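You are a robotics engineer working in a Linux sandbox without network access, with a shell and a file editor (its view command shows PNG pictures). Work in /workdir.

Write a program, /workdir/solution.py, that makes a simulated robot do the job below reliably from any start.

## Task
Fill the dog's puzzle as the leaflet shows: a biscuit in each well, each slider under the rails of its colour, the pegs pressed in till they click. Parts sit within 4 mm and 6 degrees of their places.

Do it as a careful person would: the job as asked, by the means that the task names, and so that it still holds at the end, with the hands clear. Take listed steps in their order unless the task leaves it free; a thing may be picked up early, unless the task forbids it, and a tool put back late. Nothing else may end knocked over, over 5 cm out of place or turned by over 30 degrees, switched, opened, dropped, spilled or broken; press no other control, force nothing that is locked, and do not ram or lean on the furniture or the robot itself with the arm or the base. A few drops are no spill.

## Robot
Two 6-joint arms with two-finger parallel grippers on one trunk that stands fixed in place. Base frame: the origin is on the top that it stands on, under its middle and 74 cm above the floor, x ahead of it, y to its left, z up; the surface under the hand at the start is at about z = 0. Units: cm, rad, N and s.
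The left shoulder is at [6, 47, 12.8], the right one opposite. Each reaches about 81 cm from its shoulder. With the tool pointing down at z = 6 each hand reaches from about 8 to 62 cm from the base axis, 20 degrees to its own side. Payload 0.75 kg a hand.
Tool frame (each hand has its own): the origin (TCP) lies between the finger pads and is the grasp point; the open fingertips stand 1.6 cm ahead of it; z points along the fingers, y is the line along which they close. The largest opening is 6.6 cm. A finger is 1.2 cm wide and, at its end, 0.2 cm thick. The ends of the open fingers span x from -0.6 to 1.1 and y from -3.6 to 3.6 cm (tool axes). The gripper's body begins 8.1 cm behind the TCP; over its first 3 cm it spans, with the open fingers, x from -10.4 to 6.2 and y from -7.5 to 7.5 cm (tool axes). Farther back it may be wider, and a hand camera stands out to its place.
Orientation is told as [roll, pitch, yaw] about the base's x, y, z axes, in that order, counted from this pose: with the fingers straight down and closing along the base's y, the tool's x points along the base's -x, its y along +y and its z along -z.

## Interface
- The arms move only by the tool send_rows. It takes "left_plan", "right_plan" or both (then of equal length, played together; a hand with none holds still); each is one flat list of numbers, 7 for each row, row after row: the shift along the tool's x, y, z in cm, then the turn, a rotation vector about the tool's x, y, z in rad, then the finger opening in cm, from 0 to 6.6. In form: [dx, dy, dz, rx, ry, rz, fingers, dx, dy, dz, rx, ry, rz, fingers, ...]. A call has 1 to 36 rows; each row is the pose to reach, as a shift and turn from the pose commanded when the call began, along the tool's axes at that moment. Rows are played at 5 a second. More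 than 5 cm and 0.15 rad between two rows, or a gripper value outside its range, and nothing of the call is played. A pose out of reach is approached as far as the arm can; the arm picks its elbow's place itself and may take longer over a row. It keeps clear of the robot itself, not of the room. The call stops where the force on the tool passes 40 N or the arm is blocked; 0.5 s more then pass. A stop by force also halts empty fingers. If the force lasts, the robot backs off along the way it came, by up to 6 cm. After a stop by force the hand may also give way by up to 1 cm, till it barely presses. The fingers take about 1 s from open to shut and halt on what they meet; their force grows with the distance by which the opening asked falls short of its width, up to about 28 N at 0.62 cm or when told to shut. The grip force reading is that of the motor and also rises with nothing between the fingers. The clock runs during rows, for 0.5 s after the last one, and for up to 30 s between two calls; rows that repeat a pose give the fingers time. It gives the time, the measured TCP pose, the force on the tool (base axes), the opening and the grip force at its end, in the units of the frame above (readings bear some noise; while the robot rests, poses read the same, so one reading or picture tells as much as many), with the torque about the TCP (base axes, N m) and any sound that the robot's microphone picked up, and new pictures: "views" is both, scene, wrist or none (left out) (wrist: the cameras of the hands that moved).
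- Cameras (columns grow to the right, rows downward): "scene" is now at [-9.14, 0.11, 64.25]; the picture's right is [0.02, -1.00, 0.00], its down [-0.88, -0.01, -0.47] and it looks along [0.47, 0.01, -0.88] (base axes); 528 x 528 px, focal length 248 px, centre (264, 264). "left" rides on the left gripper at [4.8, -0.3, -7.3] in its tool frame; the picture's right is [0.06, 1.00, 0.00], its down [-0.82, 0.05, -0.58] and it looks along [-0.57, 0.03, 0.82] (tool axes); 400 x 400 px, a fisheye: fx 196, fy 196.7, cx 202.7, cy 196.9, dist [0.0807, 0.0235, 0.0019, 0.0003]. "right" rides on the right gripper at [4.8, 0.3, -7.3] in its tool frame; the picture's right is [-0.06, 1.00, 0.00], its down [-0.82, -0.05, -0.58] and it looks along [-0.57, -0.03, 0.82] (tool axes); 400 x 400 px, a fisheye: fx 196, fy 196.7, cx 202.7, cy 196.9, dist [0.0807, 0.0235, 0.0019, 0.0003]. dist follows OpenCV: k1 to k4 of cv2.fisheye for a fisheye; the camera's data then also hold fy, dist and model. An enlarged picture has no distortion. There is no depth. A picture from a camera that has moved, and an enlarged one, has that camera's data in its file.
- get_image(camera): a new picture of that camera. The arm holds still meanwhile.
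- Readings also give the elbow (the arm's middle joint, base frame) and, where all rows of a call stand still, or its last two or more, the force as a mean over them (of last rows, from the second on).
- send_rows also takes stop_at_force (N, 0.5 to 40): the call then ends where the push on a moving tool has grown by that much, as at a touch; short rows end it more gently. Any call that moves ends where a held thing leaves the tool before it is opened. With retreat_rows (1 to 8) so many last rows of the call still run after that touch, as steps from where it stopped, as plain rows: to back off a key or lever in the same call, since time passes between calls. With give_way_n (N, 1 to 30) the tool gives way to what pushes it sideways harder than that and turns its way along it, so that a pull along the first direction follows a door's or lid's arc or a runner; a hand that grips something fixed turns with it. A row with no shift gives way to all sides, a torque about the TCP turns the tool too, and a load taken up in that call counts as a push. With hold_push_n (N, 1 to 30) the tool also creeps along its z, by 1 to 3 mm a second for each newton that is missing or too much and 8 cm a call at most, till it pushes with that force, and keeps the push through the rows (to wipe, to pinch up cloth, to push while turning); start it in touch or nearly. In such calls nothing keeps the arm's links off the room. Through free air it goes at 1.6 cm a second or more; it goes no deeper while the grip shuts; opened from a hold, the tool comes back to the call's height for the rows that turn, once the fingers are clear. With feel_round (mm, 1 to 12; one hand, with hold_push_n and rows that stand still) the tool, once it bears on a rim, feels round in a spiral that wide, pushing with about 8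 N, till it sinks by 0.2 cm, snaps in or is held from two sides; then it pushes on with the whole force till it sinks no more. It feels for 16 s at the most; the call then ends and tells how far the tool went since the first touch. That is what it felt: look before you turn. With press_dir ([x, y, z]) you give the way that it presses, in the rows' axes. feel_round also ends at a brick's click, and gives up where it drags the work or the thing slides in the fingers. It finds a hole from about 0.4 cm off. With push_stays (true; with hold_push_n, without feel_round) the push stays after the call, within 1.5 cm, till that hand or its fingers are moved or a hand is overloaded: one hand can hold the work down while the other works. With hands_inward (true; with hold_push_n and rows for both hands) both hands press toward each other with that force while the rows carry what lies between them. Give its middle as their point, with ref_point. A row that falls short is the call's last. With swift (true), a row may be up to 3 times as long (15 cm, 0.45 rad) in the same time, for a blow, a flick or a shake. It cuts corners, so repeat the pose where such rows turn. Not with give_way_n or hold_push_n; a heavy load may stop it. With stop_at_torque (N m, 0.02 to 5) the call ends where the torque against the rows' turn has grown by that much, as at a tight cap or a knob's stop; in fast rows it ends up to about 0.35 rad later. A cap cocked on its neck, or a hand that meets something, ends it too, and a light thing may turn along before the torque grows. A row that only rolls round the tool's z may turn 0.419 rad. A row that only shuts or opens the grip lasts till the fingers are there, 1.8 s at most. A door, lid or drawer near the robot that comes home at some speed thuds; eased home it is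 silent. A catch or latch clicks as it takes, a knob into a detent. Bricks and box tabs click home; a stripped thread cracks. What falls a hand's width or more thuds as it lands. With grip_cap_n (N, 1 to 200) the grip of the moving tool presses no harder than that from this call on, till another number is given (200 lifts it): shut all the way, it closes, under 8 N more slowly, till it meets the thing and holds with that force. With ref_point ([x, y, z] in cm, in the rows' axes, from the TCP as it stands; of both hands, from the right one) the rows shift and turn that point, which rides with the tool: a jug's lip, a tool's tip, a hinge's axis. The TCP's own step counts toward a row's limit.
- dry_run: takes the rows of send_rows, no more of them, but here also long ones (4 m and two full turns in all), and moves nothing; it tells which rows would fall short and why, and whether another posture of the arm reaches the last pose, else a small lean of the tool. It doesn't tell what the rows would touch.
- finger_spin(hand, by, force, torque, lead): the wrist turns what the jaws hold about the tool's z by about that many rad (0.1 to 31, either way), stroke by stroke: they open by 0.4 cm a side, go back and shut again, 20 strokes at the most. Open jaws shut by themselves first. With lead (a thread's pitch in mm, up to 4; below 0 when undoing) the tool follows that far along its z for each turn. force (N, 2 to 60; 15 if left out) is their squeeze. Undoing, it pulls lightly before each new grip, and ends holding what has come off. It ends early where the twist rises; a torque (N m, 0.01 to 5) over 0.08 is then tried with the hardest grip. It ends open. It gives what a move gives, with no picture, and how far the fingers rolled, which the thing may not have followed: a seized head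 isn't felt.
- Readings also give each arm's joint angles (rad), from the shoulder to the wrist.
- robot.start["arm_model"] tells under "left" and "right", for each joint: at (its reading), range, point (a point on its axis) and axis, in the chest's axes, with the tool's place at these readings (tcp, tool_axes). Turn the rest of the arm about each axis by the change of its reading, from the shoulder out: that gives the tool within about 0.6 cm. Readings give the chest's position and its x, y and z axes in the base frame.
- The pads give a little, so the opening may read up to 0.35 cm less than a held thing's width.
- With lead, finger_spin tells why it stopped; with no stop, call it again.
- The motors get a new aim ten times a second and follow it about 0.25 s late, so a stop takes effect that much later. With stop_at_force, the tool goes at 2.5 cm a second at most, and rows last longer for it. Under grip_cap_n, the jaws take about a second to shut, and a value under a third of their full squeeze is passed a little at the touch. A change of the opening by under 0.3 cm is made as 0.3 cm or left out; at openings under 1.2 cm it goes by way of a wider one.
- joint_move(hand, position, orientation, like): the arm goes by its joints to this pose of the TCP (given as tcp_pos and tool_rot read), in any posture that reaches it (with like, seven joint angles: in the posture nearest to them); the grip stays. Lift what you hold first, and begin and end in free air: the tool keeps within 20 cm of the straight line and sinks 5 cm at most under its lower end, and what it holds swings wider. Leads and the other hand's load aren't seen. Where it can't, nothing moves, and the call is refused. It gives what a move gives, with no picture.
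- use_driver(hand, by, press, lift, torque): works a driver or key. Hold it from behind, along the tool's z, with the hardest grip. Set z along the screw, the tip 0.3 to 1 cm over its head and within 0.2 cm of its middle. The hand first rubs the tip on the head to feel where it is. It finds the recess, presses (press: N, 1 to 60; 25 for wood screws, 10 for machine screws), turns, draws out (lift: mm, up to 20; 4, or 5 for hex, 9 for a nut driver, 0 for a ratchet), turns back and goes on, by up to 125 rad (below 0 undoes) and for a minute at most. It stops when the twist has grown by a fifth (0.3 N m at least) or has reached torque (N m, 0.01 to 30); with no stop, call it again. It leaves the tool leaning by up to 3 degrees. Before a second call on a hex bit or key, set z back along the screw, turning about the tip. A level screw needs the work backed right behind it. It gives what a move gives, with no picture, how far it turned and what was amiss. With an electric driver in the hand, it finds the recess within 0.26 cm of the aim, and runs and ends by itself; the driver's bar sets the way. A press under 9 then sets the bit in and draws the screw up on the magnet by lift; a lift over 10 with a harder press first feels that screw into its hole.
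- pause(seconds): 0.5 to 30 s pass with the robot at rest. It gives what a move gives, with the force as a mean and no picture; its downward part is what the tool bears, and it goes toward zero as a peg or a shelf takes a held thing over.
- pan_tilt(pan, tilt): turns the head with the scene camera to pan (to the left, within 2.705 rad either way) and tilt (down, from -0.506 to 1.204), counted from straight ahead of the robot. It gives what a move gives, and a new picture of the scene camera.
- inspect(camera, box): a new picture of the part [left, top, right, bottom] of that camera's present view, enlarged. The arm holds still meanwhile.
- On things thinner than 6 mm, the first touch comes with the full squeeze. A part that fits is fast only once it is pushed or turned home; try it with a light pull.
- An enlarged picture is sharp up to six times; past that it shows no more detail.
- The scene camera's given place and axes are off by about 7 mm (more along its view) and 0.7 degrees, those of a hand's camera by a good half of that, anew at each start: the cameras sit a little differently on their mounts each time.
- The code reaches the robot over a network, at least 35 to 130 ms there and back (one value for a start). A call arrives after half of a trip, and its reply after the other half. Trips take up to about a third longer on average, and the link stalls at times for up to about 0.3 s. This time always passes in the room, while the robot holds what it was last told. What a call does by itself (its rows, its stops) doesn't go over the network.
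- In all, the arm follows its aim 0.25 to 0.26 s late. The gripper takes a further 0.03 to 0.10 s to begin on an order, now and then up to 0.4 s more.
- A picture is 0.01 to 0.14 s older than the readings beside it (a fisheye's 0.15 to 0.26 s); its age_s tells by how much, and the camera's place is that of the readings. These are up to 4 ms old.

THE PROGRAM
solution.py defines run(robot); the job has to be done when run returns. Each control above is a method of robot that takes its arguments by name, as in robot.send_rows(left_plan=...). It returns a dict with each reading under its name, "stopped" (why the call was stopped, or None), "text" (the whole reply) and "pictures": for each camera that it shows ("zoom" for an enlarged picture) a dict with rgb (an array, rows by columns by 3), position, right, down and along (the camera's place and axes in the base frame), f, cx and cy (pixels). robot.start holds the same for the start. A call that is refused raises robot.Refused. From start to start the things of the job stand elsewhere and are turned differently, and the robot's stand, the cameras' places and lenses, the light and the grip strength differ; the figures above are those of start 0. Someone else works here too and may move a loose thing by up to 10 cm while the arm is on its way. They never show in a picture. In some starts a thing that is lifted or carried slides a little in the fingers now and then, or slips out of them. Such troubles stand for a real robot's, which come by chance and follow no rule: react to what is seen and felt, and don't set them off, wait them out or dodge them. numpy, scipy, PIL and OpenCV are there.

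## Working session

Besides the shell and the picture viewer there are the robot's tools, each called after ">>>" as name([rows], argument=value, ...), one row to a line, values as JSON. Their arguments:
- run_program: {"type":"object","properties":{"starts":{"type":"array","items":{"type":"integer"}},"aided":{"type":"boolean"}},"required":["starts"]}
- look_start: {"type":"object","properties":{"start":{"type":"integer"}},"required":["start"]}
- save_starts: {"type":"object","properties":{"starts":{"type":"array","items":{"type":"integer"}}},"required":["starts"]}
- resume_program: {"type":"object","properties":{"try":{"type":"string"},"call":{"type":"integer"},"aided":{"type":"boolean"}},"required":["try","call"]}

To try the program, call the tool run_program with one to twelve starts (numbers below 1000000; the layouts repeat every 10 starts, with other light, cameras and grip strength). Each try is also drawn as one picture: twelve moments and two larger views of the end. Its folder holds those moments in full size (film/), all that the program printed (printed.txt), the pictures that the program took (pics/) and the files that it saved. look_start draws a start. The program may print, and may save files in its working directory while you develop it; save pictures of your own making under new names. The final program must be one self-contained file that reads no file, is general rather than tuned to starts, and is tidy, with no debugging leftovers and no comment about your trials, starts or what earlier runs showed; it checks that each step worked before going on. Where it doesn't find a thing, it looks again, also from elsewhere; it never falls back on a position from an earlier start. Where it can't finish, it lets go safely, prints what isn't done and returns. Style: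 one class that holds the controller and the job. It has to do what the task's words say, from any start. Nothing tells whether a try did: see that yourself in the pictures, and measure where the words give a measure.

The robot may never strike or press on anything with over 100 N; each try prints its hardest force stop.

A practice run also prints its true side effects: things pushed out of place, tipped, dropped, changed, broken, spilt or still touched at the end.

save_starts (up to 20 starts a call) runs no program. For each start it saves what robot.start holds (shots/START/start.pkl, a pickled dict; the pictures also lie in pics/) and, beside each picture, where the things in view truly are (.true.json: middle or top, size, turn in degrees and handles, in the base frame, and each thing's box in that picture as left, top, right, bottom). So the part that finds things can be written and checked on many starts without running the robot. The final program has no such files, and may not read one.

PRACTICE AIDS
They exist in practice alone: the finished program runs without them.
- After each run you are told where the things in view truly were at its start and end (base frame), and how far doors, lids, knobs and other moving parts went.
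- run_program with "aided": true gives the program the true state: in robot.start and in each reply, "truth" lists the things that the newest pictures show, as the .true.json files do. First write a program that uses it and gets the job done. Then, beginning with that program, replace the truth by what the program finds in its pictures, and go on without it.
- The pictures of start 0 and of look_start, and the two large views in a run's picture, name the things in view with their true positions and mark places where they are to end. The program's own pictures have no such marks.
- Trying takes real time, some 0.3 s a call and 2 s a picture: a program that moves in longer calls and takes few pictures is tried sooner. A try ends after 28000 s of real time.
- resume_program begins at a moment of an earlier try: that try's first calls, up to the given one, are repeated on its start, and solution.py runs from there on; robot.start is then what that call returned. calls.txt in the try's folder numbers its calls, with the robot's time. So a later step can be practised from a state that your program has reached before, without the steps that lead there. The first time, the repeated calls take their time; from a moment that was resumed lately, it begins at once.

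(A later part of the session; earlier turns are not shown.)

```bash
cd /workdir; cat dev/p1_geom.py dev/p2_shapes.py
```

```text
"""Fill the dog's puzzle: biscuits into the wells, sliders under their rails, pegs into the holes.

Lengths are in cm, angles in rad, poses are 4 x 4 matrices.
"""
from types import SimpleNamespace

import cv2
import numpy as np
from scipy.spatial import ConvexHull
from scipy.spatial.transform import Rotation

inv = np.linalg.inv
norm = np.linalg.norm


# ---------------------------------------------------------------- poses

def shift(x=0.0, y=0.0, z=0.0):
    pose = np.eye(4)
    pose[:3, 3] = x, y, z
    return pose


def turn(x=0.0, y=0.0, z=0.0):
    pose = np.eye(4)
    pose[:3, :3] = cv2.Rodrigues(np.array([x, y, z], float))[0]
    return pose


def flat(x, y, z, yaw):
    return shift(x, y, z) @ turn(z=yaw)


def apply(pose, points):
    return np.asarray(points, float) @ pose[:3, :3].T + pose[:3, 3]


def unit(vectors):
    return vectors / np.maximum(norm(vectors, axis=-1, keepdims=True), 1e-9)


def yaw_of(pose):
    return np.arctan2(pose[1, 0] - pose[0, 1], pose[0, 0] + pose[1, 1])


def wrap(angle, period=2 * np.pi):
    return (angle + period / 2) % period - period / 2


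def gap(pose, other):
    """The shift and the rotation vector, in world axes, that lead from other to pose."""
    spin = Rotation.from_matrix(pose[:3, :3] @ other[:3, :3].T).as_rotvec()
    return np.r_[pose[:3, 3] - other[:3, 3], spin]


def nudged(pose, step):
    """The pose shifted by step[:3] and turned about its origin by step[3:], in world axes."""
    moved = turn(*step[3:]) @ pose
    moved[:3, 3] = pose[:3, 3] + step[:3]
    return moved


# ---------------------------------------------------------------- cameras

def camera_pose(picture):
    axes = np.array([picture["right"], picture["down"], picture["along"]], float).T
    pose = shift(*picture["position"])
    pose[:3, :3] = Rotation.from_matrix(axes).as_matrix()
    return pose


def fisheye_radius(angle, dist):
    return angle * np.polyval([*dist[::-1], 1.0], angle ** 2)


def project(picture, points):
    """Array coordinates (column, row) of points given in the camera's axes."""
    f = np.array([picture["f"], picture.get("fy", picture["f"])])
    centre = np.array([picture["cx"], picture["cy"]]) - 0.5
    if "dist" not in picture:
        return points[..., :2] / np.maximum(points[..., 2:], 1e-3) * f + centre
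    off_axis = np.maximum(norm(points[..., :2], axis=-1, keepdims=True), 1e-9)
    angle = np.arctan2(off_axis, points[..., 2:])
    return points[..., :2] / off_axis * fisheye_radius(angle, picture["dist"]) * f + centre


def rays_of(picture, pixels):
    """Unit directions in the camera's axes of array coordinates (column, row)."""
    f = np.array([picture["f"], picture.get("fy", picture["f"])])
    plane = (np.asarray(pixels, float) + 0.5 - [picture["cx"], picture["cy"]]) / f
    radius = norm(plane, axis=-1, keepdims=True)
    if "dist" in picture:
        table = np.linspace(0, 1.6, 400)
        angle = np.interp(radius, fisheye_radius(table, picture["dist"]), table)
    else:
        angle = np.arctan(radius)
    return np.concatenate([unit(plane) * np.sin(angle), np.cos(angle)], axis=-1)


def sample(image, pixels):
    """Bilinear samples of a float32 image at an (n, m, 2) array of coordinates."""
    return cv2.remap(image, pixels.astype(np.float32), None, cv2.INTER_LINEAR,
                     borderMode=cv2.BORDER_REPLICATE)


def in_frame(picture, pixels, margin=3):
    rows, columns = picture["rgb"].shape[:2]
    inside = (pixels >= margin).all(-1) & (pixels < [columns - margin, rows - margin]).all(-1)
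    if "dist" in picture:
        inside &= norm(pixels - [picture["cx"], picture["cy"]], axis=-1) < 1.15 * picture["f"]
    return inside


# ---------------------------------------------------------------- solids

def solid(corners, paint, spacing=0.2):
    """A convex solid: its bounding planes, and points along its edges with the two faces there."""
    corners = np.asarray(corners, float)
    hull = ConvexHull(corners)
    normals = hull.equations[:, :3]
    marks = []
    for face, (triangle, neighbours) in enumerate(zip(hull.simplices, hull.neighbors)):
        for k, other in enumerate(neighbours):
            if other > face and normals[face] @ normals[other] < 1 - 1e-6:
                a, b = corners[np.delete(triangle, k)]
                count = max(1, round(norm(b - a) / spacing))
                marks += [np.r_[a + (b - a) * (i + 0.5) / count, (b - a) / count, normals[face], normals[other]]
                          for i in range(count)]
    middle = (corners.min(0) + corners.max(0)) / 2
    return SimpleNamespace(paint=paint, planes=np.unique(hull.equations.round(6) + 0.0, axis=0), corners=corners,
                           marks=np.array(marks), middle=middle, radius=norm(corners - middle, axis=1).max())


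def block(xs, ys, zs, paint, spacing=0.2):
    return solid([(x, y, z) for x in xs for y in ys for z in zs], paint, spacing)


def lathe(profile, paint, x=0.0, y=0.0, sides=32):
    """A convex solid of revolution about an upright axis; the profile lists (radius, height)."""
    angles = np.arange(sides) * 2 * np.pi / sides
    return solid([(x + r * np.cos(a), y + r * np.sin(a), z) for r, z in profile for a in angles], paint)


def entry_depths(body, eye, directions):
    """How far each ray from the eye runs till it enters a solid (infinite if it misses)."""
    depths = np.full(len(directions), np.inf)
    to_middle = body.middle - eye
    near = np.flatnonzero((directions @ to_middle) ** 2 > to_middle @ to_middle - body.radius ** 2)
    if len(near):
        slope = directions[near] @ body.planes[:, :3].T
        slope[np.abs(slope) < 1e-9] = 1e-9
        cross = -(body.planes[:, :3] @ eye + body.planes[:, 3]) / slope
        enter = np.where(slope < 0, cross, -np.inf).max(1)
        leave = np.where(slope > 0, cross, np.inf).min(1)
        depths[near] = np.where((enter < leave) & (enter > 0), enter, np.inf)
    return depths


def cast(things, eye, directions):
    """For rays from the eye: depth of the first hit, index of the thing and of the paint (-1 if none)."""
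    depth = np.full(len(directions), np.inf)
    owner = np.full(len(directions), -1)
    paint = np.full(len(directions), -1)
    for index, thing in enumerate(things):
        local_eye = apply(inv(thing.pose), eye)
        local = directions @ thing.pose[:3, :3]
        for body in thing.shape:
            hit = entry_depths(body, local_eye, local)
            closer = hit < depth
            depth[closer], owner[closer], paint[closer] = hit[closer], index, body.paint
    return depth, owner, paint


# ---------------------------------------------------------------- the things of the job

RED, YELLOW, BLUE, GREEN, WOOD, TRAY, BAKE, WHITE, BLACK, TABLE = range(10)
COLOURS = {RED: "red", YELLOW: "yellow", BLUE: "blue", GREEN: "green"}
TABLE_COLOUR = (148, 117, 75)
PAINTS = {  # the spread of each paint's tint, and its colours from deep shade to full light
    RED: (0.20, [(46, 3, 2), (79, 6, 4), (117, 13, 8), (157, 25, 18), (190, 55, 45)]),
    YELLOW: (0.16, [(56, 35, 2), (106, 71, 6), (149, 106, 13), (181, 137, 25), (235, 190, 55)]),
    BLUE: (0.22, [(2, 7, 29), (6, 18, 52), (13, 35, 85), (27, 56, 118), (60, 95, 175)]),
    GREEN: (0.22, [(5, 26, 4), (12, 47, 10), (22, 74, 20), (40, 105, 38), (75, 145, 70)]),
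    WOOD: (0.10, [(22, 8, 3), (55, 25, 8), (94, 51, 20), (118, 69, 32), (165, 110, 70)]),
    TRAY: (0.08, [(18, 20, 19), (33, 37, 37), (49, 54, 56), (75, 82, 86)]),
    BAKE: (0.07, [(55, 34, 9), (77, 49, 16), (135, 95, 45), (184, 139, 72), (245, 198, 115)]),
    WHITE: (0.08, [(70, 63, 52), (146, 133, 112), (204, 193, 174), (255, 250, 240)]),
    BLACK: (0.10, [(0, 0, 0), (7, 5, 4), (11, 9, 7), (25, 22, 18)]),
    TABLE: (0.07, [(70, 50, 26), (99, 73, 40), (145, 112, 68), (177, 144, 96), (220, 182, 130)]),
}

# The puzzle's frame has y along its two channels. Each half of a channel is a bay with a well, rails and a hole.
BAYS = [(1, 1), (-1, 1), (1, -1), (-1, -1)]
HALF_BOARD = np.array([8.5, 13.5])
CHANNEL_X, WELL_Y, HOLE_Y, ENTRY_Y = 4.0, 3.6, 7.72, 10.0
TRAY_TOP, WELL_FLOOR, HOLE_FLOOR, CHANNEL_FLOOR, RIDGE_TOP, RAIL_TOP = 0.9, 0.6, 0.6, 2.4, 3.06, 3.5


def board_shape(paints):
    """The puzzle with rails of these paints, bay by bay; wells and holes are drawn as dark patches."""
    (half_x, half_y), patch = HALF_BOARD, (CHANNEL_FLOOR, CHANNEL_FLOOR + 0.01)
    ridge = (CHANNEL_FLOOR - 0.01, RIDGE_TOP)
    shape = [block((-half_x, half_x), (-half_y, half_y), (0, CHANNEL_FLOOR), WOOD, 0.4),
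             block((-7, 7), (-0.6, 0.6), ridge, WOOD, 0.4)]
    shape += [block(xs, (-half_y, half_y), ridge, WOOD, 0.4) for xs in ((-half_x, -6.4), (-1.6, 1.6), (6.4, half_x))]
    for (side, end), paint in zip(BAYS, paints):
        x = side * CHANNEL_X
        shape += [block((x + k * 1.85, x + k * 3.15), (end * 0.6, end * 6.3), (3.08, RAIL_TOP), paint) for k in (1, -1)]
        shape.append(block((x - 1.44, x + 1.44), (end * 1.2, end * 6.0), patch, BLACK))
        shape.append(lathe([(0.96, z) for z in patch], BLACK, x, end * HOLE_Y))
    return shape


def slider_shape(paint):
    plate = [(i * x, j * y, z) for x, y in ((2.98, 2.04), (2.73, 2.29)) for i in (1, -1) for j in (1, -1) for z in (0, 0.58)]
    return [solid(plate, paint), lathe([(1.1, 0.58), (1.1, 2.68), (0.78, 3.0)], paint)]


def biscuit_shape():
    waist = [(x, j * y, z) for x in (-1.55, 1.55) for j in (1, -1)
             for y, z in ((0.43, 0.05), (0.58, 0.15), (0.58, 1.09), (0.43, 1.24))]
    return [solid(waist, BAKE)] + [lathe([(0.54, 0), (0.54, 1.2), (0.46, 1.28)], BAKE, x, y, 20)
                                   for x in (-1.555, 1.555) for y in (-0.475, 0.475)]


def peg_shape():
    return [lathe([(0.75, 0), (0.9, 0.15), (0.9, 3.46)], WHITE),
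            lathe([(1.22, 3.46), (1.35, 3.62), (1.35, 4.8), (0.93, 5.22)], WHITE)]


def jaw_shapes(opening, sections, paint, spacing):
    """A solid on each jaw, through cross sections (z, least x, greatest x, inner y, outer y) in the tool frame."""
    return [solid([(x, side * (opening / 2 + y), z) for z, *bounds in sections for x in bounds[:2] for y in bounds[2:]],
                  paint, spacing) for side in (1, -1)]


def finger_shape(opening):
    return jaw_shapes(opening, [(1.6, -0.16, 0.85, -0.015, 0.145), (-3.8, -2.1, 1.92, 0.535, 2.565)], BLACK, 0.2)


def palm_shape(opening):
    sections = [(-3.6, -2.5, 2.2, 0.45, 2.6), (-4.6, -3, 3, 0.5, 2.9), (-5.8, -3, 3.1, 0.5, 3), (-8.1, -2.2, 2.2, 0.6, 3)]
    return jaw_shapes(opening, sections, BLACK, 5) + [block((-3, 2.6), (-7.5, 7.5), (-11, -7.7), BLACK, 5)]


def thing(shape, pose, **facts):
    return SimpleNamespace(shape=shape, pose=pose, **facts)


SHAPES = {BAKE: biscuit_shape(), WHITE: peg_shape(), **{paint: slider_shape(paint) for paint in COLOURS}}
```

```bash
cd /workdir; cat dev/p3_vision.py dev/p4_arm.py
```

```text
# ---------------------------------------------------------------- colours

def paint_table():
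    """For each of 64^3 colours, how likely it is to show each paint in some light or shade."""
    levels = np.arange(64, dtype=np.float32) * 4 + 2
    logs = np.log(np.stack(np.meshgrid(levels, levels, levels, indexing="ij"), -1) + 10)
    light = logs.mean(-1)
    tint = logs - light[..., None]
    table = np.zeros((64, 64, 64, len(PAINTS)), np.float32)
    for paint, (spread, shades) in PAINTS.items():
        known = np.log(np.array(shades) + 10.0)
        known_light = known.mean(1)
        due = np.stack([np.interp(light, known_light, channel - known_light) for channel in known.T], -1)
        beyond = light - np.clip(light, known_light[0], known_light[-1])
        distance = ((tint - due) ** 2).sum(-1) / spread ** 2 + beyond ** 2 / 0.02
        table[..., paint] = 1 / (1 + distance / 4) ** 3
    return table / (table.sum(-1, keepdims=True) + 0.02)


PAINT_TABLE = paint_table()


def develop(picture, gains):
    """Adds to a picture its balanced colours and, for each paint, a map of its likelihood."""
    colours = cv2.GaussianBlur(picture["rgb"].astype(np.float32), (0, 0), 0.6) * np.float32(gains)
    index = np.minimum(colours / 4, 63).astype(int)
    maps = np.ascontiguousarray(PAINT_TABLE[index[..., 0], index[..., 1], index[..., 2]].transpose(2, 0, 1))
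    maps[BLACK] = -0.9 * np.log(colours.mean(-1) + 10)
    return dict(picture, colours=colours, maps=maps)


def table_gains(picture):
    """Colour gains that give the table, the commonest warm surface in view, its usual colour."""
    pixels = picture["rgb"][::3, ::3].reshape(-1, 3).astype(float) + 4
    red, blue = np.log(pixels[:, 0] / pixels[:, 1]), np.log(pixels[:, 2] / pixels[:, 1])
    warm = (np.abs(red - 0.24) < 0.18) & (np.abs(blue + 0.48) < 0.22) & (pixels[:, 1] > 50)
    if warm.sum() < 200:
        return np.ones(3)
    return np.array(TABLE_COLOUR) / (np.median(pixels[warm], axis=0) - 4)


def pixel_grid(picture, stride):
    rows, columns = picture["rgb"].shape[:2]
    pixels = np.stack(np.meshgrid(np.arange(0, columns, stride), np.arange(0, rows, stride)), -1).reshape(-1, 2)
    return pixels[in_frame(picture, pixels)]


def render(picture, camera, things, stride):
    """A grid of pixels with their rays (world axes) and the depth, thing and paint that each should show."""
    pixels = pixel_grid(picture, stride)
    rays = rays_of(picture, pixels) @ camera[:3, :3].T
    return (pixels, rays, *cast(things, camera[:3, 3], rays))


# ---------------------------------------------------------------- fitting shapes to pictures

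def outline(picture, camera, movers, others):
    """The visible points on the silhouettes of the movers, with what the fit needs to know of each."""
    eye = camera[:3, 3]
    found = []
    for index, thing in enumerate(movers):
        local_eye = apply(inv(thing.pose), eye)
        for body in thing.shape:
            point, step, first, second = np.split(body.marks, 4, axis=1)
            view = local_eye - point
            rim = (view * first).sum(1) * (view * second).sum(1) < 0
            outward = unit(np.cross(step, view))
            outward *= np.sign((outward * (first + second)).sum(1, keepdims=True))
            labels = np.tile([index, body.paint], (len(point), 1))
            found.append(np.c_[labels, point, apply(thing.pose, point), step @ thing.pose[:3, :3].T,
                               outward @ thing.pose[:3, :3].T][rim])
    found = np.concatenate(found)
    to_camera = inv(camera)
    found = found[in_frame(picture, project(picture, apply(to_camera, found[:, 5:8])), 5)]
    owner, paint = found[:, 0].astype(int), found[:, 1].astype(int)
    local, world, step, outward = np.split(found[:, 2:], 4, axis=1)
    distance = norm(world - eye, axis=1)
    margin = (2.0 * distance / picture["f"])[:, None] * outward
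    depth, _, behind = cast(movers + others, eye, unit(np.r_[world + margin, world - margin] - eye))
    count = len(world)
    clear = (depth[:count] > distance - 0.1) & (behind[:count] != paint) & (behind[count:] == paint)
    pixel = project(picture, apply(to_camera, world))
    along = project(picture, apply(to_camera, world + step)) - pixel
    normal = unit(along[:, ::-1] * [1, -1])
    normal *= np.sign((normal * (project(picture, apply(to_camera, world + margin)) - pixel)).sum(1, keepdims=True))
    weight = np.clip(norm(along, axis=1) / 5, 0.05, 1.0)
    return SimpleNamespace(owner=owner[clear], paint=paint[clear], local=local[clear], pixel=pixel[clear],
                           normal=normal[clear], weight=weight[clear])


def find_edges(picture, rim, reach):
    """Along each outline point's normal: where its paint ends, and how plain that edge is (0 to 1)."""
    offsets = np.arange(-reach - 3, reach + 3.1, 0.5)
    spots = rim.pixel[:, None] + offsets[:, None] * rim.normal[:, None]
    colours = sample(picture["colours"], spots)
    like = np.zeros(spots.shape[:2], np.float32)
    for paint in np.unique(rim.paint):
        like[rim.paint == paint] = sample(picture["maps"][paint], spots[rim.paint == paint])
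    count = len(offsets) - 12
    inside = sum(like[:, k:k + count] for k in (0, 1, 2, 3)) / 4
    outside = sum(like[:, k:k + count] for k in (9, 10, 11, 12)) / 4
    slope = norm(colours[:, 7:7 + count] - colours[:, 5:5 + count], axis=2)
    plain = np.clip(inside - outside, 0, 1) * np.minimum(slope / 8, 1)
    middle = offsets[6:6 + count]
    peak = np.zeros_like(slope, bool)
    peak[:, 1:-1] = (slope[:, 1:-1] >= slope[:, :-2]) & (slope[:, 1:-1] > slope[:, 2:])
    score = peak * plain * np.sqrt(slope) / (1 + (middle / reach) ** 2)
    best = np.clip(score.argmax(1), 1, count - 2)
    row = np.arange(len(best))
    before, top, after = (slope[row, best + k] for k in (-1, 0, 1))
    fine = np.clip(0.25 * (after - before) / np.maximum(2 * top - before - after, 1e-3), -0.5, 0.5)
    return rim.pixel + (middle[best] + fine)[:, None] * rim.normal, (plain * peak)[row, best]


def riding(camera, riders):
    return [thing(rider.shape, camera @ rider.pose) for rider in riders]


def fit(picture, camera, camera_slack, things, slacks, riders=(), reaches=(8, 4, 2.5)):
    """Moves the camera and the things till their outlines lie on the edges in the picture.

    A slack gives, as a spread for each of three shifts and three turns in world axes, how far a pose may be
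    from its first guess. Riders, posed in the camera's axes, only hide what is behind them.
    Returns the poses, how much of each outline should show, and the share of that which was found.
    """
    guesses = [camera] + [item.pose for item in things]
    slack = np.concatenate([camera_slack, *slacks]).astype(float)
    free = slack > 0
    steps = np.zeros((len(guesses), 6))
    poses = list(guesses)
    expected = matched = np.zeros(len(things))
    for reach in reaches:
        movers = [thing(item.shape, pose) for item, pose in zip(things, poses[1:])]
        rim = outline(picture, poses[0], movers, riding(poses[0], riders))
        if not len(rim.pixel):
            break
        edges, plain = find_edges(picture, rim, reach)
        trust = np.clip((plain - 0.1) / 0.3, 0, 1) * rim.weight
        for tolerance in np.geomspace(reach, max(0.6, reach / 5), 4):
            own = np.array(poses[1:])[rim.owner]
            world = np.einsum("nij,nj->ni", own[:, :3, :3], rim.local) + own[:, :3, 3]
            probes = world[:, None] + np.r_[np.zeros((1, 3)), 0.01 * np.eye(3)]
            across = ((project(picture, apply(inv(poses[0]), probes)) - edges[:, None]) * rim.normal[:, None]).sum(2)
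            miss, slope = across[:, 0], (across[:, 1:] - across[:, :1]) / 0.01
            rows = np.zeros((len(world), len(poses), 6))
            rows[:, 0] = -np.c_[slope, np.cross(world - poses[0][:3, 3], slope)]
            rows[np.arange(len(world)), rim.owner + 1] = np.c_[slope, np.cross(world - own[:, :3, 3], slope)]
            rows = rows.reshape(len(world), -1)[:, free]
            weights = trust / (1 + (miss / tolerance) ** 2) ** 2
            matrix = rows.T @ (rows * weights[:, None]) + np.diag(1 / slack[free] ** 2)
            pull = rows.T @ (weights * miss) + steps.ravel()[free] / slack[free] ** 2
            steps.ravel()[free] -= np.linalg.solve(matrix, pull)
            poses = [nudged(guess, step) for guess, step in zip(guesses, steps)]
        expected = np.bincount(rim.owner, rim.weight, len(things))
        matched = np.bincount(rim.owner, trust * (np.abs(miss) < 1.5), len(things))
    return SimpleNamespace(camera=poses[0], poses=poses[1:], expected=expected, share=matched / (expected + 1))


def aim(picture, camera, things, riders, span):
    """Turns the camera, by up to span about each axis, till the things' paints fall on their colours."""
    _, rays, _, owner, paint = render(picture, camera, things + riding(camera, riders), 7)
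    useful = (owner >= 0) & (owner < len(things)) & (paint != BLACK)
    rays, paint = rays[useful] @ camera[:3, :3], paint[useful]
    if len(paint) < 20:
        return camera
    weights = 1 / np.sqrt(np.bincount(paint)[paint] + 20.0)
    soft = np.array([cv2.blur(layer, (5, 5)) for layer in picture["maps"]])
    size = np.array(soft.shape[:0:-1]) - 1

    def score(angles):
        column, row = np.clip(project(picture, rays @ turn(*angles)[:3, :3]), 0, size).round().astype(int).T
        return soft[paint, row, column] @ weights

    best = np.zeros(3)
    for stride, count, rolls in ((0.025, int(span / 0.025), (0,)), (0.012, 1, (-3, -1.5, 0, 1.5, 3)), (0.006, 1, (-2, 0, 2))):
        grid = range(-count, count + 1)
        best = max((best + stride * np.array([a, b, c]) for a in grid for b in grid for c in rolls), key=score)
    return camera @ turn(*best)


# ---------------------------------------------------------------- searching the scene picture

def ground_point(picture, camera, pixel, height):
    ray = camera[:3, :3] @ rays_of(picture, pixel)
    return camera[:3, 3] + ray * (height - camera[2, 3]) / ray[2]


def slid(pose, camera, rise):
    """The pose moved along the camera's line of sight, till it is higher by the rise."""
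    sight = pose[:3, 3] - camera[:3, 3]
    return shift(*(sight * rise / sight[2])) @ pose


def patches(like, least):
    """The convex outlines of a map's regions of at least so many pixels."""
    mask = cv2.morphologyEx(np.uint8(cv2.blur(like, (5, 5)) > 0.5), cv2.MORPH_OPEN, np.ones((5, 5)))
    regions = cv2.findContours(mask, cv2.RETR_EXTERNAL, cv2.CHAIN_APPROX_SIMPLE)[0]
    return [cv2.convexHull(region) for region in regions if cv2.contourArea(region) > least]


def silhouette(picture, camera, item, corner, side):
    """A square mask, from this corner of the picture on, of the pixels that the thing covers."""
    mask = np.zeros((side, side), np.uint8)
    for body in item.shape:
        pixels = project(picture, apply(inv(camera) @ item.pose, body.corners)) - corner
        cv2.fillConvexPoly(mask, cv2.convexHull(np.int32(pixels * 16)), 1, shift=4)
    return mask


def peaks(like, width, least):
    """The pixels at which a map, blurred over this width, peaks above the least value; the highest first."""
    soft = cv2.blur(cv2.blur(like, (width, width)), (width, width))
    rows, columns = np.nonzero((soft > least) & (soft >= cv2.dilate(soft, np.ones((width, width)))))
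    return np.c_[columns, rows][np.argsort(-soft[rows, columns])]


def best_match(picture, camera, like, pixel, shape, attitudes, level):
    """The pose, in one of the attitudes on a top at this level, in which a shape stands out best near a pixel.

    Returns how well it stands out in the map (0 to 1), and that pose.
    """
    corners = np.concatenate([body.corners for body in shape])
    middle = (corners.min(0) + corners.max(0)) / 2
    scale = picture["f"] / (ground_point(picture, camera, pixel, level) - camera[:3, 3]).dot(camera[:3, 2])
    radius = 1.3 * scale * norm(corners - middle, axis=1).max()
    half, play = int(radius) + 6, int(radius / 3)
    window = cv2.getRectSubPix(like, (2 * (half + play) + 1,) * 2, tuple(map(float, pixel)))
    best = (0.0, None)
    for attitude in attitudes:
        centre = apply(attitude, middle)
        height = level + centre[2] - apply(attitude, corners)[:, 2].min()
        pose = shift(*(ground_point(picture, camera, pixel, height) - centre)) @ attitude
        mask = silhouette(picture, camera, thing(shape, pose), pixel - half, 2 * half + 1)
        ring = cv2.dilate(mask, np.ones((9, 9))) - mask
        response = cv2.matchTemplate(window, np.float32(mask / mask.sum() - ring / ring.sum()), cv2.TM_CCORR)
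        _, score, _, offset = cv2.minMaxLoc(response)
        if score > best[0]:
            best = score, shift(*(ground_point(picture, camera, pixel + offset - play, height) - centre)) @ attitude
    return best


# ---------------------------------------------------------------- kinematics

JOINTS = [0, 1, 3, 4, 5, 6]
FINGERS_DOWN = turn(y=np.pi)


def hand_pose(place, yaw, tilt=0.0):
    """A tool pose with the fingers down, leaning away from the hand's camera by the tilt."""
    return flat(*place, yaw) @ turn(y=-tilt) @ FINGERS_DOWN


def chain_of(start, side):
    model = start["arm_model"][side]
    chest = np.array(start["chest position"])
    tool = shift(*(chest + model["tcp"]))
    tool[:3, :3] = Rotation.from_matrix(np.array(model["tool_axes"]).T).as_matrix()
    return SimpleNamespace(angles=np.array(model["at"])[JOINTS], limits=np.array(model["range"])[JOINTS], tool=tool,
                           points=np.array(model["point"])[JOINTS] + chest, axes=unit(np.array(model["axis"])[JOINTS]))


def forward(chain, angles):
    """The tool's pose at these joint angles, and how it shifts and turns with each of them."""
    link = np.eye(4)
    points, axes = np.zeros((2, 6, 3))
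    for k, (point, axis, change) in enumerate(zip(chain.points, chain.axes, angles - chain.angles)):
        points[k], axes[k] = apply(link, point), link[:3, :3] @ axis
        link = link @ shift(*point) @ turn(*(axis * change)) @ shift(*-point)
    pose = link @ chain.tool
    return pose, np.c_[np.cross(axes, pose[:3, 3] - points), axes].T


def inverse(chain, pose, angles):
    """The joint angles, near the given ones, that bring the tool to the pose; None if there are none."""
    for _ in range(40):
        here, jacobian = forward(chain, angles)
        step = np.linalg.lstsq(jacobian, gap(pose, here), rcond=None)[0]
        angles = angles + step * min(1.0, 0.3 / max(np.abs(step).max(), 1e-9))
        if np.abs(step).max() < 1e-4:
            return angles
    return None


def between(start, end, longest, widest):
    """Evenly spaced poses after start up to end, no farther apart than the given shift and turn."""
    change = gap(end, start)
    count = max(1, int(np.ceil(max(norm(change[:3]) / longest, norm(change[3:]) / widest))))
    return [nudged(start, change * k / count) for k in range(1, count + 1)]


def error_terms(chain, angles):
    """How the usual flaws of an arm (joint zeros, sag, its stand) each move the tool off its reading."""
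    pose, jacobian = forward(chain, angles)
    sag = jacobian[:, 1:5] * jacobian[2, 1:5] / 50
    stand = np.r_[np.cross(np.eye(3), pose[:3, 3] - chain.points[0]).T, np.eye(3)]
    return np.c_[0.035 * jacobian, 0.02 * sag, np.eye(6, 3), 0.012 * stand]
```

```bash
cd /workdir; cat dev/p5_job.py
```

```text
# ---------------------------------------------------------------- the controller and the job

STIFFNESS = np.array([200.0, 340.0, 280.0, 30.0, 105.0, 25.0])  # N m per rad
FRICTION_LAGS = np.array([[-3, -25, -11, -3, -4, -4], [3, 0, 0, 3, 3, 4]]) / 1000
CLEAR_HEIGHT = 7.2
GRIPS = {  # the place on the part, the place between the fingers, the opening beforehand, the width, the force
    "biscuit": SimpleNamespace(height=0.6, pad=(0.35, 0, 1.6), opening=3.0, width=1.16, force=6),
    "slider": SimpleNamespace(height=1.9, pad=(0.3, 0, 0.9), opening=4.2, width=2.2, force=200),
    "peg": SimpleNamespace(height=4.3, pad=(0.3, 0, 1.0), opening=4.6, width=2.7, force=200),
}


class PuzzleFiller:
    """Finds the puzzle and its parts, and puts them together with both arms.

    A step that goes wrong raises RuntimeError; the job then clears the hands, looks anew and tries again.
    """

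    def __init__(self, robot):
        self.robot = robot
        self.left, self.right = self.arms = [
            SimpleNamespace(side=side, sign=sign, chain=chain_of(robot.start, side), opening=6.6, squeeze=200, load=None,
                            lags=FRICTION_LAGS.copy(), flaws=np.zeros(16), doubt=np.eye(16), rest=np.zeros(6),
                            seen_at=np.zeros(3), mount=None, gains=None)
            for side, sign in (("left", 1), ("right", -1))]
        self.scene = robot.start["pictures"]["scene"]
        self.scene_camera = camera_pose(self.scene)
        self.board = None
        self.bays = [SimpleNamespace(x=side * CHANNEL_X, end=end, paint=None, biscuit=False, slider=False, peg=False)
                     for side, end in BAYS]
        self.parts = []
        self.note(robot.start)
        for arm in self.arms:
            arm.aim = arm.read

    # ------------------------------------------------------------ moving

    def note(self, reply):
        """Takes over the readings of a reply."""
        self.reply = reply
        for arm in self.arms:
            arm.read = shift(*reply[arm.side + "_tcp_pos"])
            arm.read[:3, :3] = Rotation.from_euler("xyz", reply[arm.side + "_tool_rot"]).as_matrix() @ FINGERS_DOWN[:3, :3]
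            arm.joints = reply[arm.side + "_joint angles"]
            angles = np.array(arm.joints)[JOINTS]
            exact = inverse(arm.chain, arm.read, angles)
            arm.angles = angles if exact is None else exact
            arm.width = reply[arm.side + "_opening"]
            arm.force = np.array(reply.get(arm.side + "_mean force", reply[arm.side + "_wrist_force"]))

    def error(self, arm, angles):
        """How far the tool truly lies from its reading at these angles, as the hand's camera has shown."""
        away = norm(forward(arm.chain, angles)[0][:3, 3] - arm.seen_at)
        return error_terms(arm.chain, angles) @ arm.flaws + arm.rest * np.exp(-(away / 15) ** 2)

    def learn_error(self, arm, tool):
        """Updates the arm's flaws from a true pose of the tool (a Kalman step)."""
        terms, seen = error_terms(arm.chain, arm.angles), gap(tool, arm.read)
        noise = np.diag([0.12] * 3 + [0.008] * 3) ** 2
        gain = arm.doubt @ terms.T @ inv(terms @ arm.doubt @ terms.T + noise)
        arm.flaws = arm.flaws + gain @ (seen - terms @ arm.flaws)
        arm.doubt = arm.doubt - gain @ terms @ arm.doubt + 0.0004 * np.eye(len(arm.flaws))
        arm.rest, arm.seen_at = seen - terms @ arm.flaws, arm.read[:3, 3]

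    def tool(self, arm):
        return nudged(arm.read, self.error(arm, arm.angles))

    def angles_for(self, arm, pose, angles):
        """The joint readings at which the tool truly has this pose; None if it is out of easy reach."""
        for _ in range(2):
            angles = inverse(arm.chain, nudged(pose, -self.error(arm, angles)), angles)
            if angles is None:
                return None
        inside = (angles > arm.chain.limits[:, 0] + 0.05) & (angles < arm.chain.limits[:, 1] - 0.05)
        return angles if inside.all() and angles[2] > 0.35 else None

    def play(self, arm, aims, hold=1):
        """Sends the arm through these commanded poses."""
        path = []
        for start, end in zip([arm.aim, *aims], aims):
            path += between(start, end, 4.0, 0.14)
        path += [path[-1]] * hold
        for first in range(0, len(path), 36):
            poses = path[first:first + 36]
            plan = np.ravel([[*gap(inv(arm.aim) @ pose, np.eye(4)), arm.opening] for pose in poses]).tolist()
            self.note(self.robot.send_rows(**{arm.side + "_plan": plan}, grip_cap_n=arm.squeeze))
            arm.aim = arm.read if self.reply["stopped"] else poses[-1]
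            if self.reply["stopped"]:
                raise RuntimeError(f"the {arm.side} arm was stopped ({self.reply['stopped']})")

    def lag(self, arm):
        aimed = inverse(arm.chain, arm.aim, arm.angles)
        return np.zeros(6) if aimed is None else aimed - arm.angles

    def drive(self, arm, path, touching=False):
        """Follows a path of joint angles, leading each joint by what its friction takes in that direction."""
        aims, angles, lag, way = [], arm.angles, self.lag(arm), np.zeros(6)
        lag = np.clip(lag, *arm.lags)
        for ahead in path:
            way = np.where(np.abs(ahead - angles) > 0.0007, np.sign(ahead - angles), way)
            lag = np.where(way == 0, lag, np.where(way > 0, arm.lags[1], arm.lags[0]))
            aims.append(forward(arm.chain, ahead + lag)[0])
            angles = ahead
        self.play(arm, aims)
        if not touching:
            lag = self.lag(arm)
            for row, moved in enumerate((way < 0, way > 0)):
                arm.lags[row, moved] += 0.7 * np.clip(lag - arm.lags[row], -0.02, 0.02)[moved]
            arm.lags.sort(axis=0)

    def move(self, arm, *goals, stride=2.5, touching=False):
        """Takes the tool along straight lines through these true poses."""
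        path, angles = [], arm.angles
        for start, end in zip([self.tool(arm), *goals], goals):
            for pose in between(start, end, stride, 0.12):
                angles = self.angles_for(arm, pose, angles)
                if angles is None:
                    raise RuntimeError(f"the {arm.side} arm can't reach {pose[:3, 3].round(1)}")
                path.append(angles)
        self.drive(arm, path, touching)

    def settle(self, arm, goal, tolerance):
        """Trims the pose till the fingertips, or what they hold, are this near the goal sideways."""
        point = arm.load.pose[:3, 3] if arm.load else (0.35, 0, 1.6)
        for attempt in range(7):
            tool = self.tool(arm)
            miss = gap(goal @ shift(*point), tool @ shift(*point))
            if attempt == 6 or (norm(miss[:2]) < tolerance and abs(miss[2]) < 0.2 and norm(miss[3:]) < 0.02):
                return miss
            jacobian = forward(arm.chain, arm.angles)[1]
            jacobian[:3] += np.cross(jacobian[3:].T, tool[:3, :3] @ point).T
            weights = 1 / np.array([0.02, 0.02, 0.08, 0.008, 0.008, 0.005])
            reluctance = np.diag(1 / np.array([0.006, 0.003, 0.006, 0.015, 0.015, 0.03]))
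            if norm(miss[:3]) > 0.4:
                reluctance /= 10
            step = np.linalg.lstsq(np.r_[jacobian * weights[:, None], reluctance], np.r_[miss * weights, np.zeros(6)], rcond=None)[0]
            self.drive(arm, [arm.angles + step])

    def lowest(self, arm, tool):
        """The height of the lowest point of the fingers and their load, with the tool in this pose."""
        points = [apply(tool, [(-0.2, 0, 1.6), (0.9, 0, 1.6)])]
        if arm.load:
            points += [apply(tool @ arm.load.pose, body.corners) for body in arm.load.shape]
        return np.concatenate(points)[:, 2].min()

    def raised(self, arm, tool, height):
        return shift(z=max(0.0, height - self.lowest(arm, tool))) @ tool

    def travel(self, arm, goal):
        """Goes to a pose over the top of everything on the table."""
        tool = self.tool(arm)
        self.move(arm, self.raised(arm, tool, CLEAR_HEIGHT), self.raised(arm, goal, CLEAR_HEIGHT), goal)

    def grip(self, arm, opening, squeeze=None):
        arm.opening, arm.squeeze = opening, squeeze or arm.squeeze
        self.play(arm, [arm.aim], hold=2)

    def park(self, arm):
        """Takes the arm out of the scene camera's view, to a commanded pose that is known exactly."""
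        home = hand_pose((22, 42 * arm.sign, 22), 0.6 * arm.sign)
        if norm(gap(arm.aim, home)) < 1e-6:
            return
        tool = self.tool(arm)
        self.move(arm, self.raised(arm, tool, CLEAR_HEIGHT + 2), home, stride=3.5)
        turns = Rotation.from_matrix((home @ FINGERS_DOWN)[:3, :3]).as_euler("xyz")
        self.note(self.robot.joint_move(hand=arm.side, position=home[:3, 3].tolist(), orientation=turns.tolist(), like=arm.joints))
        arm.aim = home

    # ------------------------------------------------------------ seeing with the scene camera

    def overview(self, ahead):
        """A band across the table, this far ahead, pieced together from three enlarged scene pictures."""
        rows, columns = self.scene["rgb"].shape[:2]
        side = columns // 3
        middle = project(self.scene, apply(inv(self.scene_camera), (ahead, 0, 0)))[1]
        top = int(np.clip(middle - side / 2, 0, rows - side))
        tiles = [self.robot.inspect(camera="scene", box=[k * side, top, (k + 1) * side, top + side])["pictures"]["zoom"]
                 for k in range(3)]
        picture = dict(tiles[0], rgb=np.hstack([tile["rgb"] for tile in tiles]))
        return develop(picture, table_gains(picture))

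    def find_board(self, picture):
        """Finds the puzzle and its rails' colours; its known size also corrects the camera's pose."""
        camera, maps = self.scene_camera, picture["maps"]
        slack = [(2, 2, 0, 0, 0, 0.1)]
        if self.board:
            found = fit(picture, camera, [0] * 6, [self.board], slack, reaches=(4, 2.5))
            if found.share[0] > 0.45:
                self.board.pose = found.poses[0]
                return
        like = maps[[WOOD, *COLOURS]].sum(0)
        wood = peaks(like, 181, 0.2)
        if not len(wood):
            raise RuntimeError("the puzzle isn't in view")
        turns = [turn(z=yaw) for yaw in np.arange(-np.pi / 2, np.pi / 2, 0.05)]
        pose = best_match(picture, camera, like, wood[0], board_shape([]), turns, 0)[1]
        paints = []
        for bay in self.bays:
            rails = [[(bay.x + x, bay.end * y, RAIL_TOP) for x in (-2.5, 2.5) for y in np.linspace(1.5, 5.5, 9)]]
            pixels = project(picture, apply(inv(camera) @ pose, rails))
            paints.append(max(COLOURS, key=lambda paint: sample(maps[paint], pixels).sum()))
        board = thing(board_shape(paints), pose)
        found = fit(picture, camera, [0] * 6 if self.board else [0.7, 0.7, 1, 0.012, 0.012, 0.012], [board], slack)
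        if len(set(paints)) < 4 or found.share[0] < 0.4:
            raise RuntimeError("the puzzle isn't plain to see")
        self.scene_camera, self.board = found.camera, thing(board.shape, found.poses[0])
        for bay, paint in zip(self.bays, paints):
            bay.paint = paint

    def level_under(self, picture, trays, pixel):
        """The height of the top that shows at this pixel; None if it is no top of the table within reach."""
        spot = ground_point(picture, self.scene_camera, pixel, RIDGE_TOP)
        if (np.abs(apply(inv(self.board.pose), spot)[:2]) < HALF_BOARD).all():
            return RIDGE_TOP
        if not (2 < spot[0] < 44 and abs(spot[1]) < 50):
            return None
        spot = tuple(map(float, pixel))
        if any(cv2.pointPolygonTest(tray, spot, False) > 0 for tray in trays):
            return TRAY_TOP
        bare = sum(cv2.getRectSubPix(picture["maps"][paint], (90, 90), spot).mean() for paint in (TABLE, BAKE, TRAY))
        return 0.0 if bare > 0.4 else None

    def find_parts(self, picture, kind, paint, most):
        """The likeliest parts of one paint in the scene picture."""
        camera, shape, like = self.scene_camera, SHAPES[paint], picture["maps"][paint].copy()
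        for rail in (body for body in self.board.shape if body.paint == paint):
            pixels = project(picture, apply(inv(camera) @ self.board.pose, rail.corners))
            cv2.fillConvexPoly(like, cv2.convexHull(np.int32(pixels * 16)), 0.5, shift=4)
        turns = [turn(z=yaw) for yaw in np.arange(0, np.pi, np.pi / 18)]
        if kind == "peg":
            turns = [np.eye(4)] + [turn(z=yaw) @ turn(y=1.45) for yaw in np.arange(0, 2 * np.pi, np.pi / 12)]
        trays = patches(picture["maps"][TRAY], 12000)
        matches = [best_match(picture, camera, like, pixel, shape, turns, TRAY_TOP)
                   for pixel in peaks(like, 31 if kind == "slider" else 19, 0.2)[:120]]
        parts = []
        for score, pose in sorted(matches, key=lambda match: -match[0]):
            if score < 0.3 or len(parts) == most:
                break
            level = self.level_under(picture, trays, project(picture, apply(inv(camera), (*pose[:2, 3], TRAY_TOP))))
            if level is None:
                continue
            pose = slid(pose, camera, level - TRAY_TOP)
            if all(norm(pose[:2, 3] - part.pose[:2, 3]) > 1.8 for part in parts):
                found = fit(picture, camera, [0] * 6, [thing(shape, pose)], [(0.4, 0.4, 0, 0, 0, 0.15)], reaches=(4, 2.5))
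                parts.append(thing(shape, found.poses[0], kind=kind, paint=paint, bay=None, score=score, share=found.share[0]))
        return parts

    def survey(self):
        """Parks the arms and finds the puzzle and the parts anew."""
        for arm in self.arms:
            self.park(arm)
        picture = self.overview(23)
        self.find_board(picture)
        self.parts = self.find_parts(picture, "biscuit", BAKE, 4) + self.find_parts(picture, "peg", WHITE, 4)
        for paint in COLOURS:
            self.parts += self.find_parts(picture, "slider", paint, 1)

    # ------------------------------------------------------------ seeing with the hands' cameras

    def photo(self, arm):
        return self.robot.get_image(camera=arm.side)["pictures"][arm.side]

    def find_mount(self, arm):
        """Measures where the camera sits on the hand, from the outline of the open fingers."""
        self.grip(arm, 6.6)
        picture = self.photo(arm)
        arm.gains = table_gains(picture)
        tool = inv(camera_pose(picture)) @ arm.read
        found = fit(develop(picture, arm.gains), np.eye(4), [0] * 6, [thing(finger_shape(6.6), tool)],
                    [[0.4] * 3 + [0.007] * 3], [thing(palm_shape(6.6), tool)], (20, 12, 6, 3, 3))
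        if found.share[0] < 0.6:
            raise RuntimeError(f"the {arm.side} camera doesn't show the fingers")
        arm.mount = inv(found.poses[0])

    def hand_shape(self, arm):
        return finger_shape(arm.width - 0.1) + palm_shape(arm.width - 0.1)

    def look(self, arm, target=None):
        """Measures the tool's true pose from the things in view, and its load's and the target's poses.

        Returns the share of the target's outline that was found.
        """
        picture = develop(self.photo(arm), arm.gains)
        tool, to_camera = self.tool(arm), inv(arm.mount)
        near = [item for item in [self.board, *self.parts] if item is not arm.load
                and (item is self.board or norm(item.pose[:3, 3] - tool[:3, 3]) < 20)]
        riders = [thing(self.hand_shape(arm), to_camera)]
        if arm.load:
            world = [thing(item.shape, to_camera @ inv(tool) @ item.pose) for item in near]
            held = fit(picture, arm.mount, [0] * 6, [arm.load], [(0.4, 0.05, 0.4, 0.04, 0.2, 0.08)], riders + world, (12, 6, 3, 2.5))
            arm.load.pose, arm.load.share = held.poses[0], held.share[0]
            riders.append(thing(arm.load.shape, to_camera @ arm.load.pose))
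        terms = error_terms(arm.chain, arm.angles)
        slack = np.sqrt(np.diag(terms @ arm.doubt @ terms.T)) + ([0.2] * 3 + [0.008] * 3)
        camera = tool @ arm.mount
        if slack[3:].max() > 0.03:
            camera = aim(picture, camera, near, riders, 0.15)
        slacks = [(0.6, 0.6, 0.3, 0, 0, 0.15) if item is target and item is not self.board else (0.1, 0.1, 0.03, 0, 0, 0.01)
                  for item in near]
        found = fit(picture, camera, slack, near, slacks, riders, (12, 6, 3, 2.5))
        self.last_look = picture, found, near, riders
        if found.share @ found.expected > 0.4 * found.expected.sum():
            self.learn_error(arm, found.camera @ to_camera)
        for item, pose, share in zip(near, found.poses, found.share):
            item.share = share
            if share > 0.4:
                item.pose = pose
        return target.share if target else None

    def calibrate(self, arm):
        """Learns the camera's place and the arm's flaws from two views of the puzzle."""
        self.find_mount(arm)
        for y, z, tilt in ((14, 16, 0.1), (6, 10, 0.3)):
            self.travel(arm, hand_pose(apply(self.board.pose, (0, y * arm.sign, z)), self.heading(arm), tilt))
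            if self.look(arm, self.board) < 0.4:
                raise RuntimeError(f"the {arm.side} camera doesn't show the puzzle")

    # ------------------------------------------------------------ handling parts

    def heading(self, arm):
        """The yaw in which this hand works along the puzzle's channels."""
        return yaw_of(self.board.pose) - arm.sign * np.pi / 2

    def seat(self, arm, bay, y, z):
        """The pose of a part in a bay, this far from the middle and at this height."""
        return flat(*apply(self.board.pose, (bay.x, bay.end * y, z)), self.heading(arm))

    def tilt_for(self, arm, place):
        """The least lean of the hand with which it reaches over this place with a well bent elbow."""
        for tilt in np.radians(np.arange(0, 36, 5)):
            angles = self.angles_for(arm, hand_pose((*place[:2], 9), self.heading(arm), tilt), arm.angles)
            if angles is not None and angles[2] > 0.85:
                break
        return tilt

    def pick(self, arm, part, heading, tilt):
        """Takes a part, with the hand's yaw as near to the heading as the part's shape allows."""
        grip = GRIPS[part.kind]

        def grasp():
            yaw = heading if part.kind == "peg" else heading + wrap(yaw_of(part.pose) - heading, np.pi)
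            part.pose = flat(*part.pose[:3, 3], yaw)
            return hand_pose(apply(part.pose, (0, 0, grip.height)), yaw, tilt) @ shift(*-np.array(grip.pad))

        arm.opening = grip.opening
        self.travel(arm, shift(z=4) @ grasp())
        if self.look(arm, part) < 0.5:
            raise RuntimeError(f"the {part.kind} isn't where it was")
        self.move(arm, shift(z=1.8) @ grasp())
        if self.look(arm, part) < 0.5:
            raise RuntimeError(f"the {part.kind} isn't where it was")
        self.settle(arm, shift(z=1.5) @ grasp(), 0.15)
        self.move(arm, grasp(), stride=0.8)
        self.settle(arm, grasp(), 0.12)
        self.grip(arm, 0.0, grip.force)
        if not -0.45 < arm.width - grip.width < 0.25:
            raise RuntimeError(f"the fingers didn't get the {part.kind}")
        tool = self.tool(arm)
        part.pose = inv(tool) @ part.pose
        part.pose[1, 3] = 0
        arm.load = part
        self.move(arm, shift(z=1.6) @ tool, stride=0.5, touching=True)

    def holding(self, arm, pose):
        """The tool's pose that brings its load to this pose."""
        return pose @ inv(arm.load.pose)

    def bring(self, arm, bay, y, z):
        """Carries the load to above its place and lines it up with the puzzle."""
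        self.travel(arm, self.holding(arm, self.seat(arm, bay, y, z + 1.5)))
        for height, tolerance in ((z + 0.5, 0.2), (z, 0.07)):
            if self.look(arm, self.board) < 0.35 or arm.load.share < 0.4:
                raise RuntimeError(f"the {arm.load.kind} or the puzzle isn't where it should be")
            goal = self.holding(arm, self.seat(arm, bay, y, height))
            self.move(arm, goal, stride=0.8)
            self.settle(arm, goal, tolerance)

    def let_go(self, arm, by):
        part, arm.load = arm.load, None
        part.pose = self.tool(arm) @ part.pose
        self.grip(arm, GRIPS[part.kind].width + by)
        return part

    def press(self, arm, force):
        """Pushes straight down with about this force."""
        torques = forward(arm.chain, arm.angles)[1][2] * -force / 100
        self.play(arm, between(arm.aim, forward(arm.chain, arm.angles + arm.lags.mean(0) * [1, 0, 1, 1, 1, 1] + torques / STIFFNESS)[0], 0.4, 0.1), hold=2)

    def place_biscuit(self, bay):
        arm = self.right
        part = max((part for part in self.parts if part.kind == "biscuit" and not part.bay), key=lambda part: part.pose[1, 3])
        self.pick(arm, part, 0.0, self.tilt_for(arm, self.seat(arm, bay, WELL_Y, 0)[:3, 3]))
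        self.bring(arm, bay, WELL_Y, RAIL_TOP + 0.3)
        self.move(arm, self.holding(arm, self.seat(arm, bay, WELL_Y, WELL_FLOOR + 0.7)), stride=0.6)
        self.let_go(arm, 0.45)
        part.pose, part.bay = self.seat(arm, bay, WELL_Y, WELL_FLOOR), bay
        self.move(arm, shift(z=4.5) @ self.tool(arm), stride=0.8)
        self.look(arm, self.board)
        bay.biscuit = True

    def place_slider(self, bay):
        arm = self.left
        part = next(part for part in self.parts if part.paint == bay.paint)
        self.pick(arm, part, -np.pi / 2, self.tilt_for(arm, self.seat(arm, bay, ENTRY_Y, 0)[:3, 3]))
        self.bring(arm, bay, ENTRY_Y, RIDGE_TOP + 0.4)
        self.move(arm, self.holding(arm, self.seat(arm, bay, ENTRY_Y, CHANNEL_FLOOR - 0.1)), stride=0.3, touching=True)
        self.look(arm, self.board)
        for y in (9, 8, 7, 6, 5, 4, 3.4):
            self.move(arm, self.holding(arm, self.seat(arm, bay, y, CHANNEL_FLOOR - 0.1)), stride=0.5, touching=True)
        self.look(arm, self.board)
        self.let_go(arm, 1.0)
        part.pose, part.bay = self.seat(arm, bay, WELL_Y, CHANNEL_FLOOR), bay
        self.move(arm, shift(z=4) @ self.tool(arm), stride=0.8)
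        self.look(arm, part)
        bay.slider = True

    def place_peg(self, bay):
        arm = self.right
        part = max((part for part in self.parts if part.kind == "peg" and not part.bay), key=lambda part: part.pose[1, 3])
        self.pick(arm, part, 0.6, self.tilt_for(arm, self.seat(arm, bay, HOLE_Y, 0)[:3, 3]))
        self.bring(arm, bay, HOLE_Y, CHANNEL_FLOOR + 0.6)
        self.move(arm, self.holding(arm, self.seat(arm, bay, HOLE_Y, CHANNEL_FLOOR - 0.8)), stride=0.3, touching=True)
        for force in (6, 6, 10, 14, 18, 22, 26, 28):
            self.press(arm, force)
        self.press(arm, 0)
        self.look(arm, self.board)
        self.let_go(arm, 1.0)
        part.bay = bay
        self.move(arm, shift(z=4) @ self.tool(arm), stride=0.8)
        self.look(arm, part)
        bay.peg = True

    def run(self):
        self.survey()
        self.calibrate(self.right)
        for bay in self.bays:
            self.place_biscuit(bay)
        self.survey()
        self.calibrate(self.left)
        for bay in self.bays:
            self.place_slider(bay)
        self.park(self.left)
        for bay in self.bays:
            self.place_peg(bay)
        self.survey()


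def run(robot):
    PuzzleFiller(robot).run()
```

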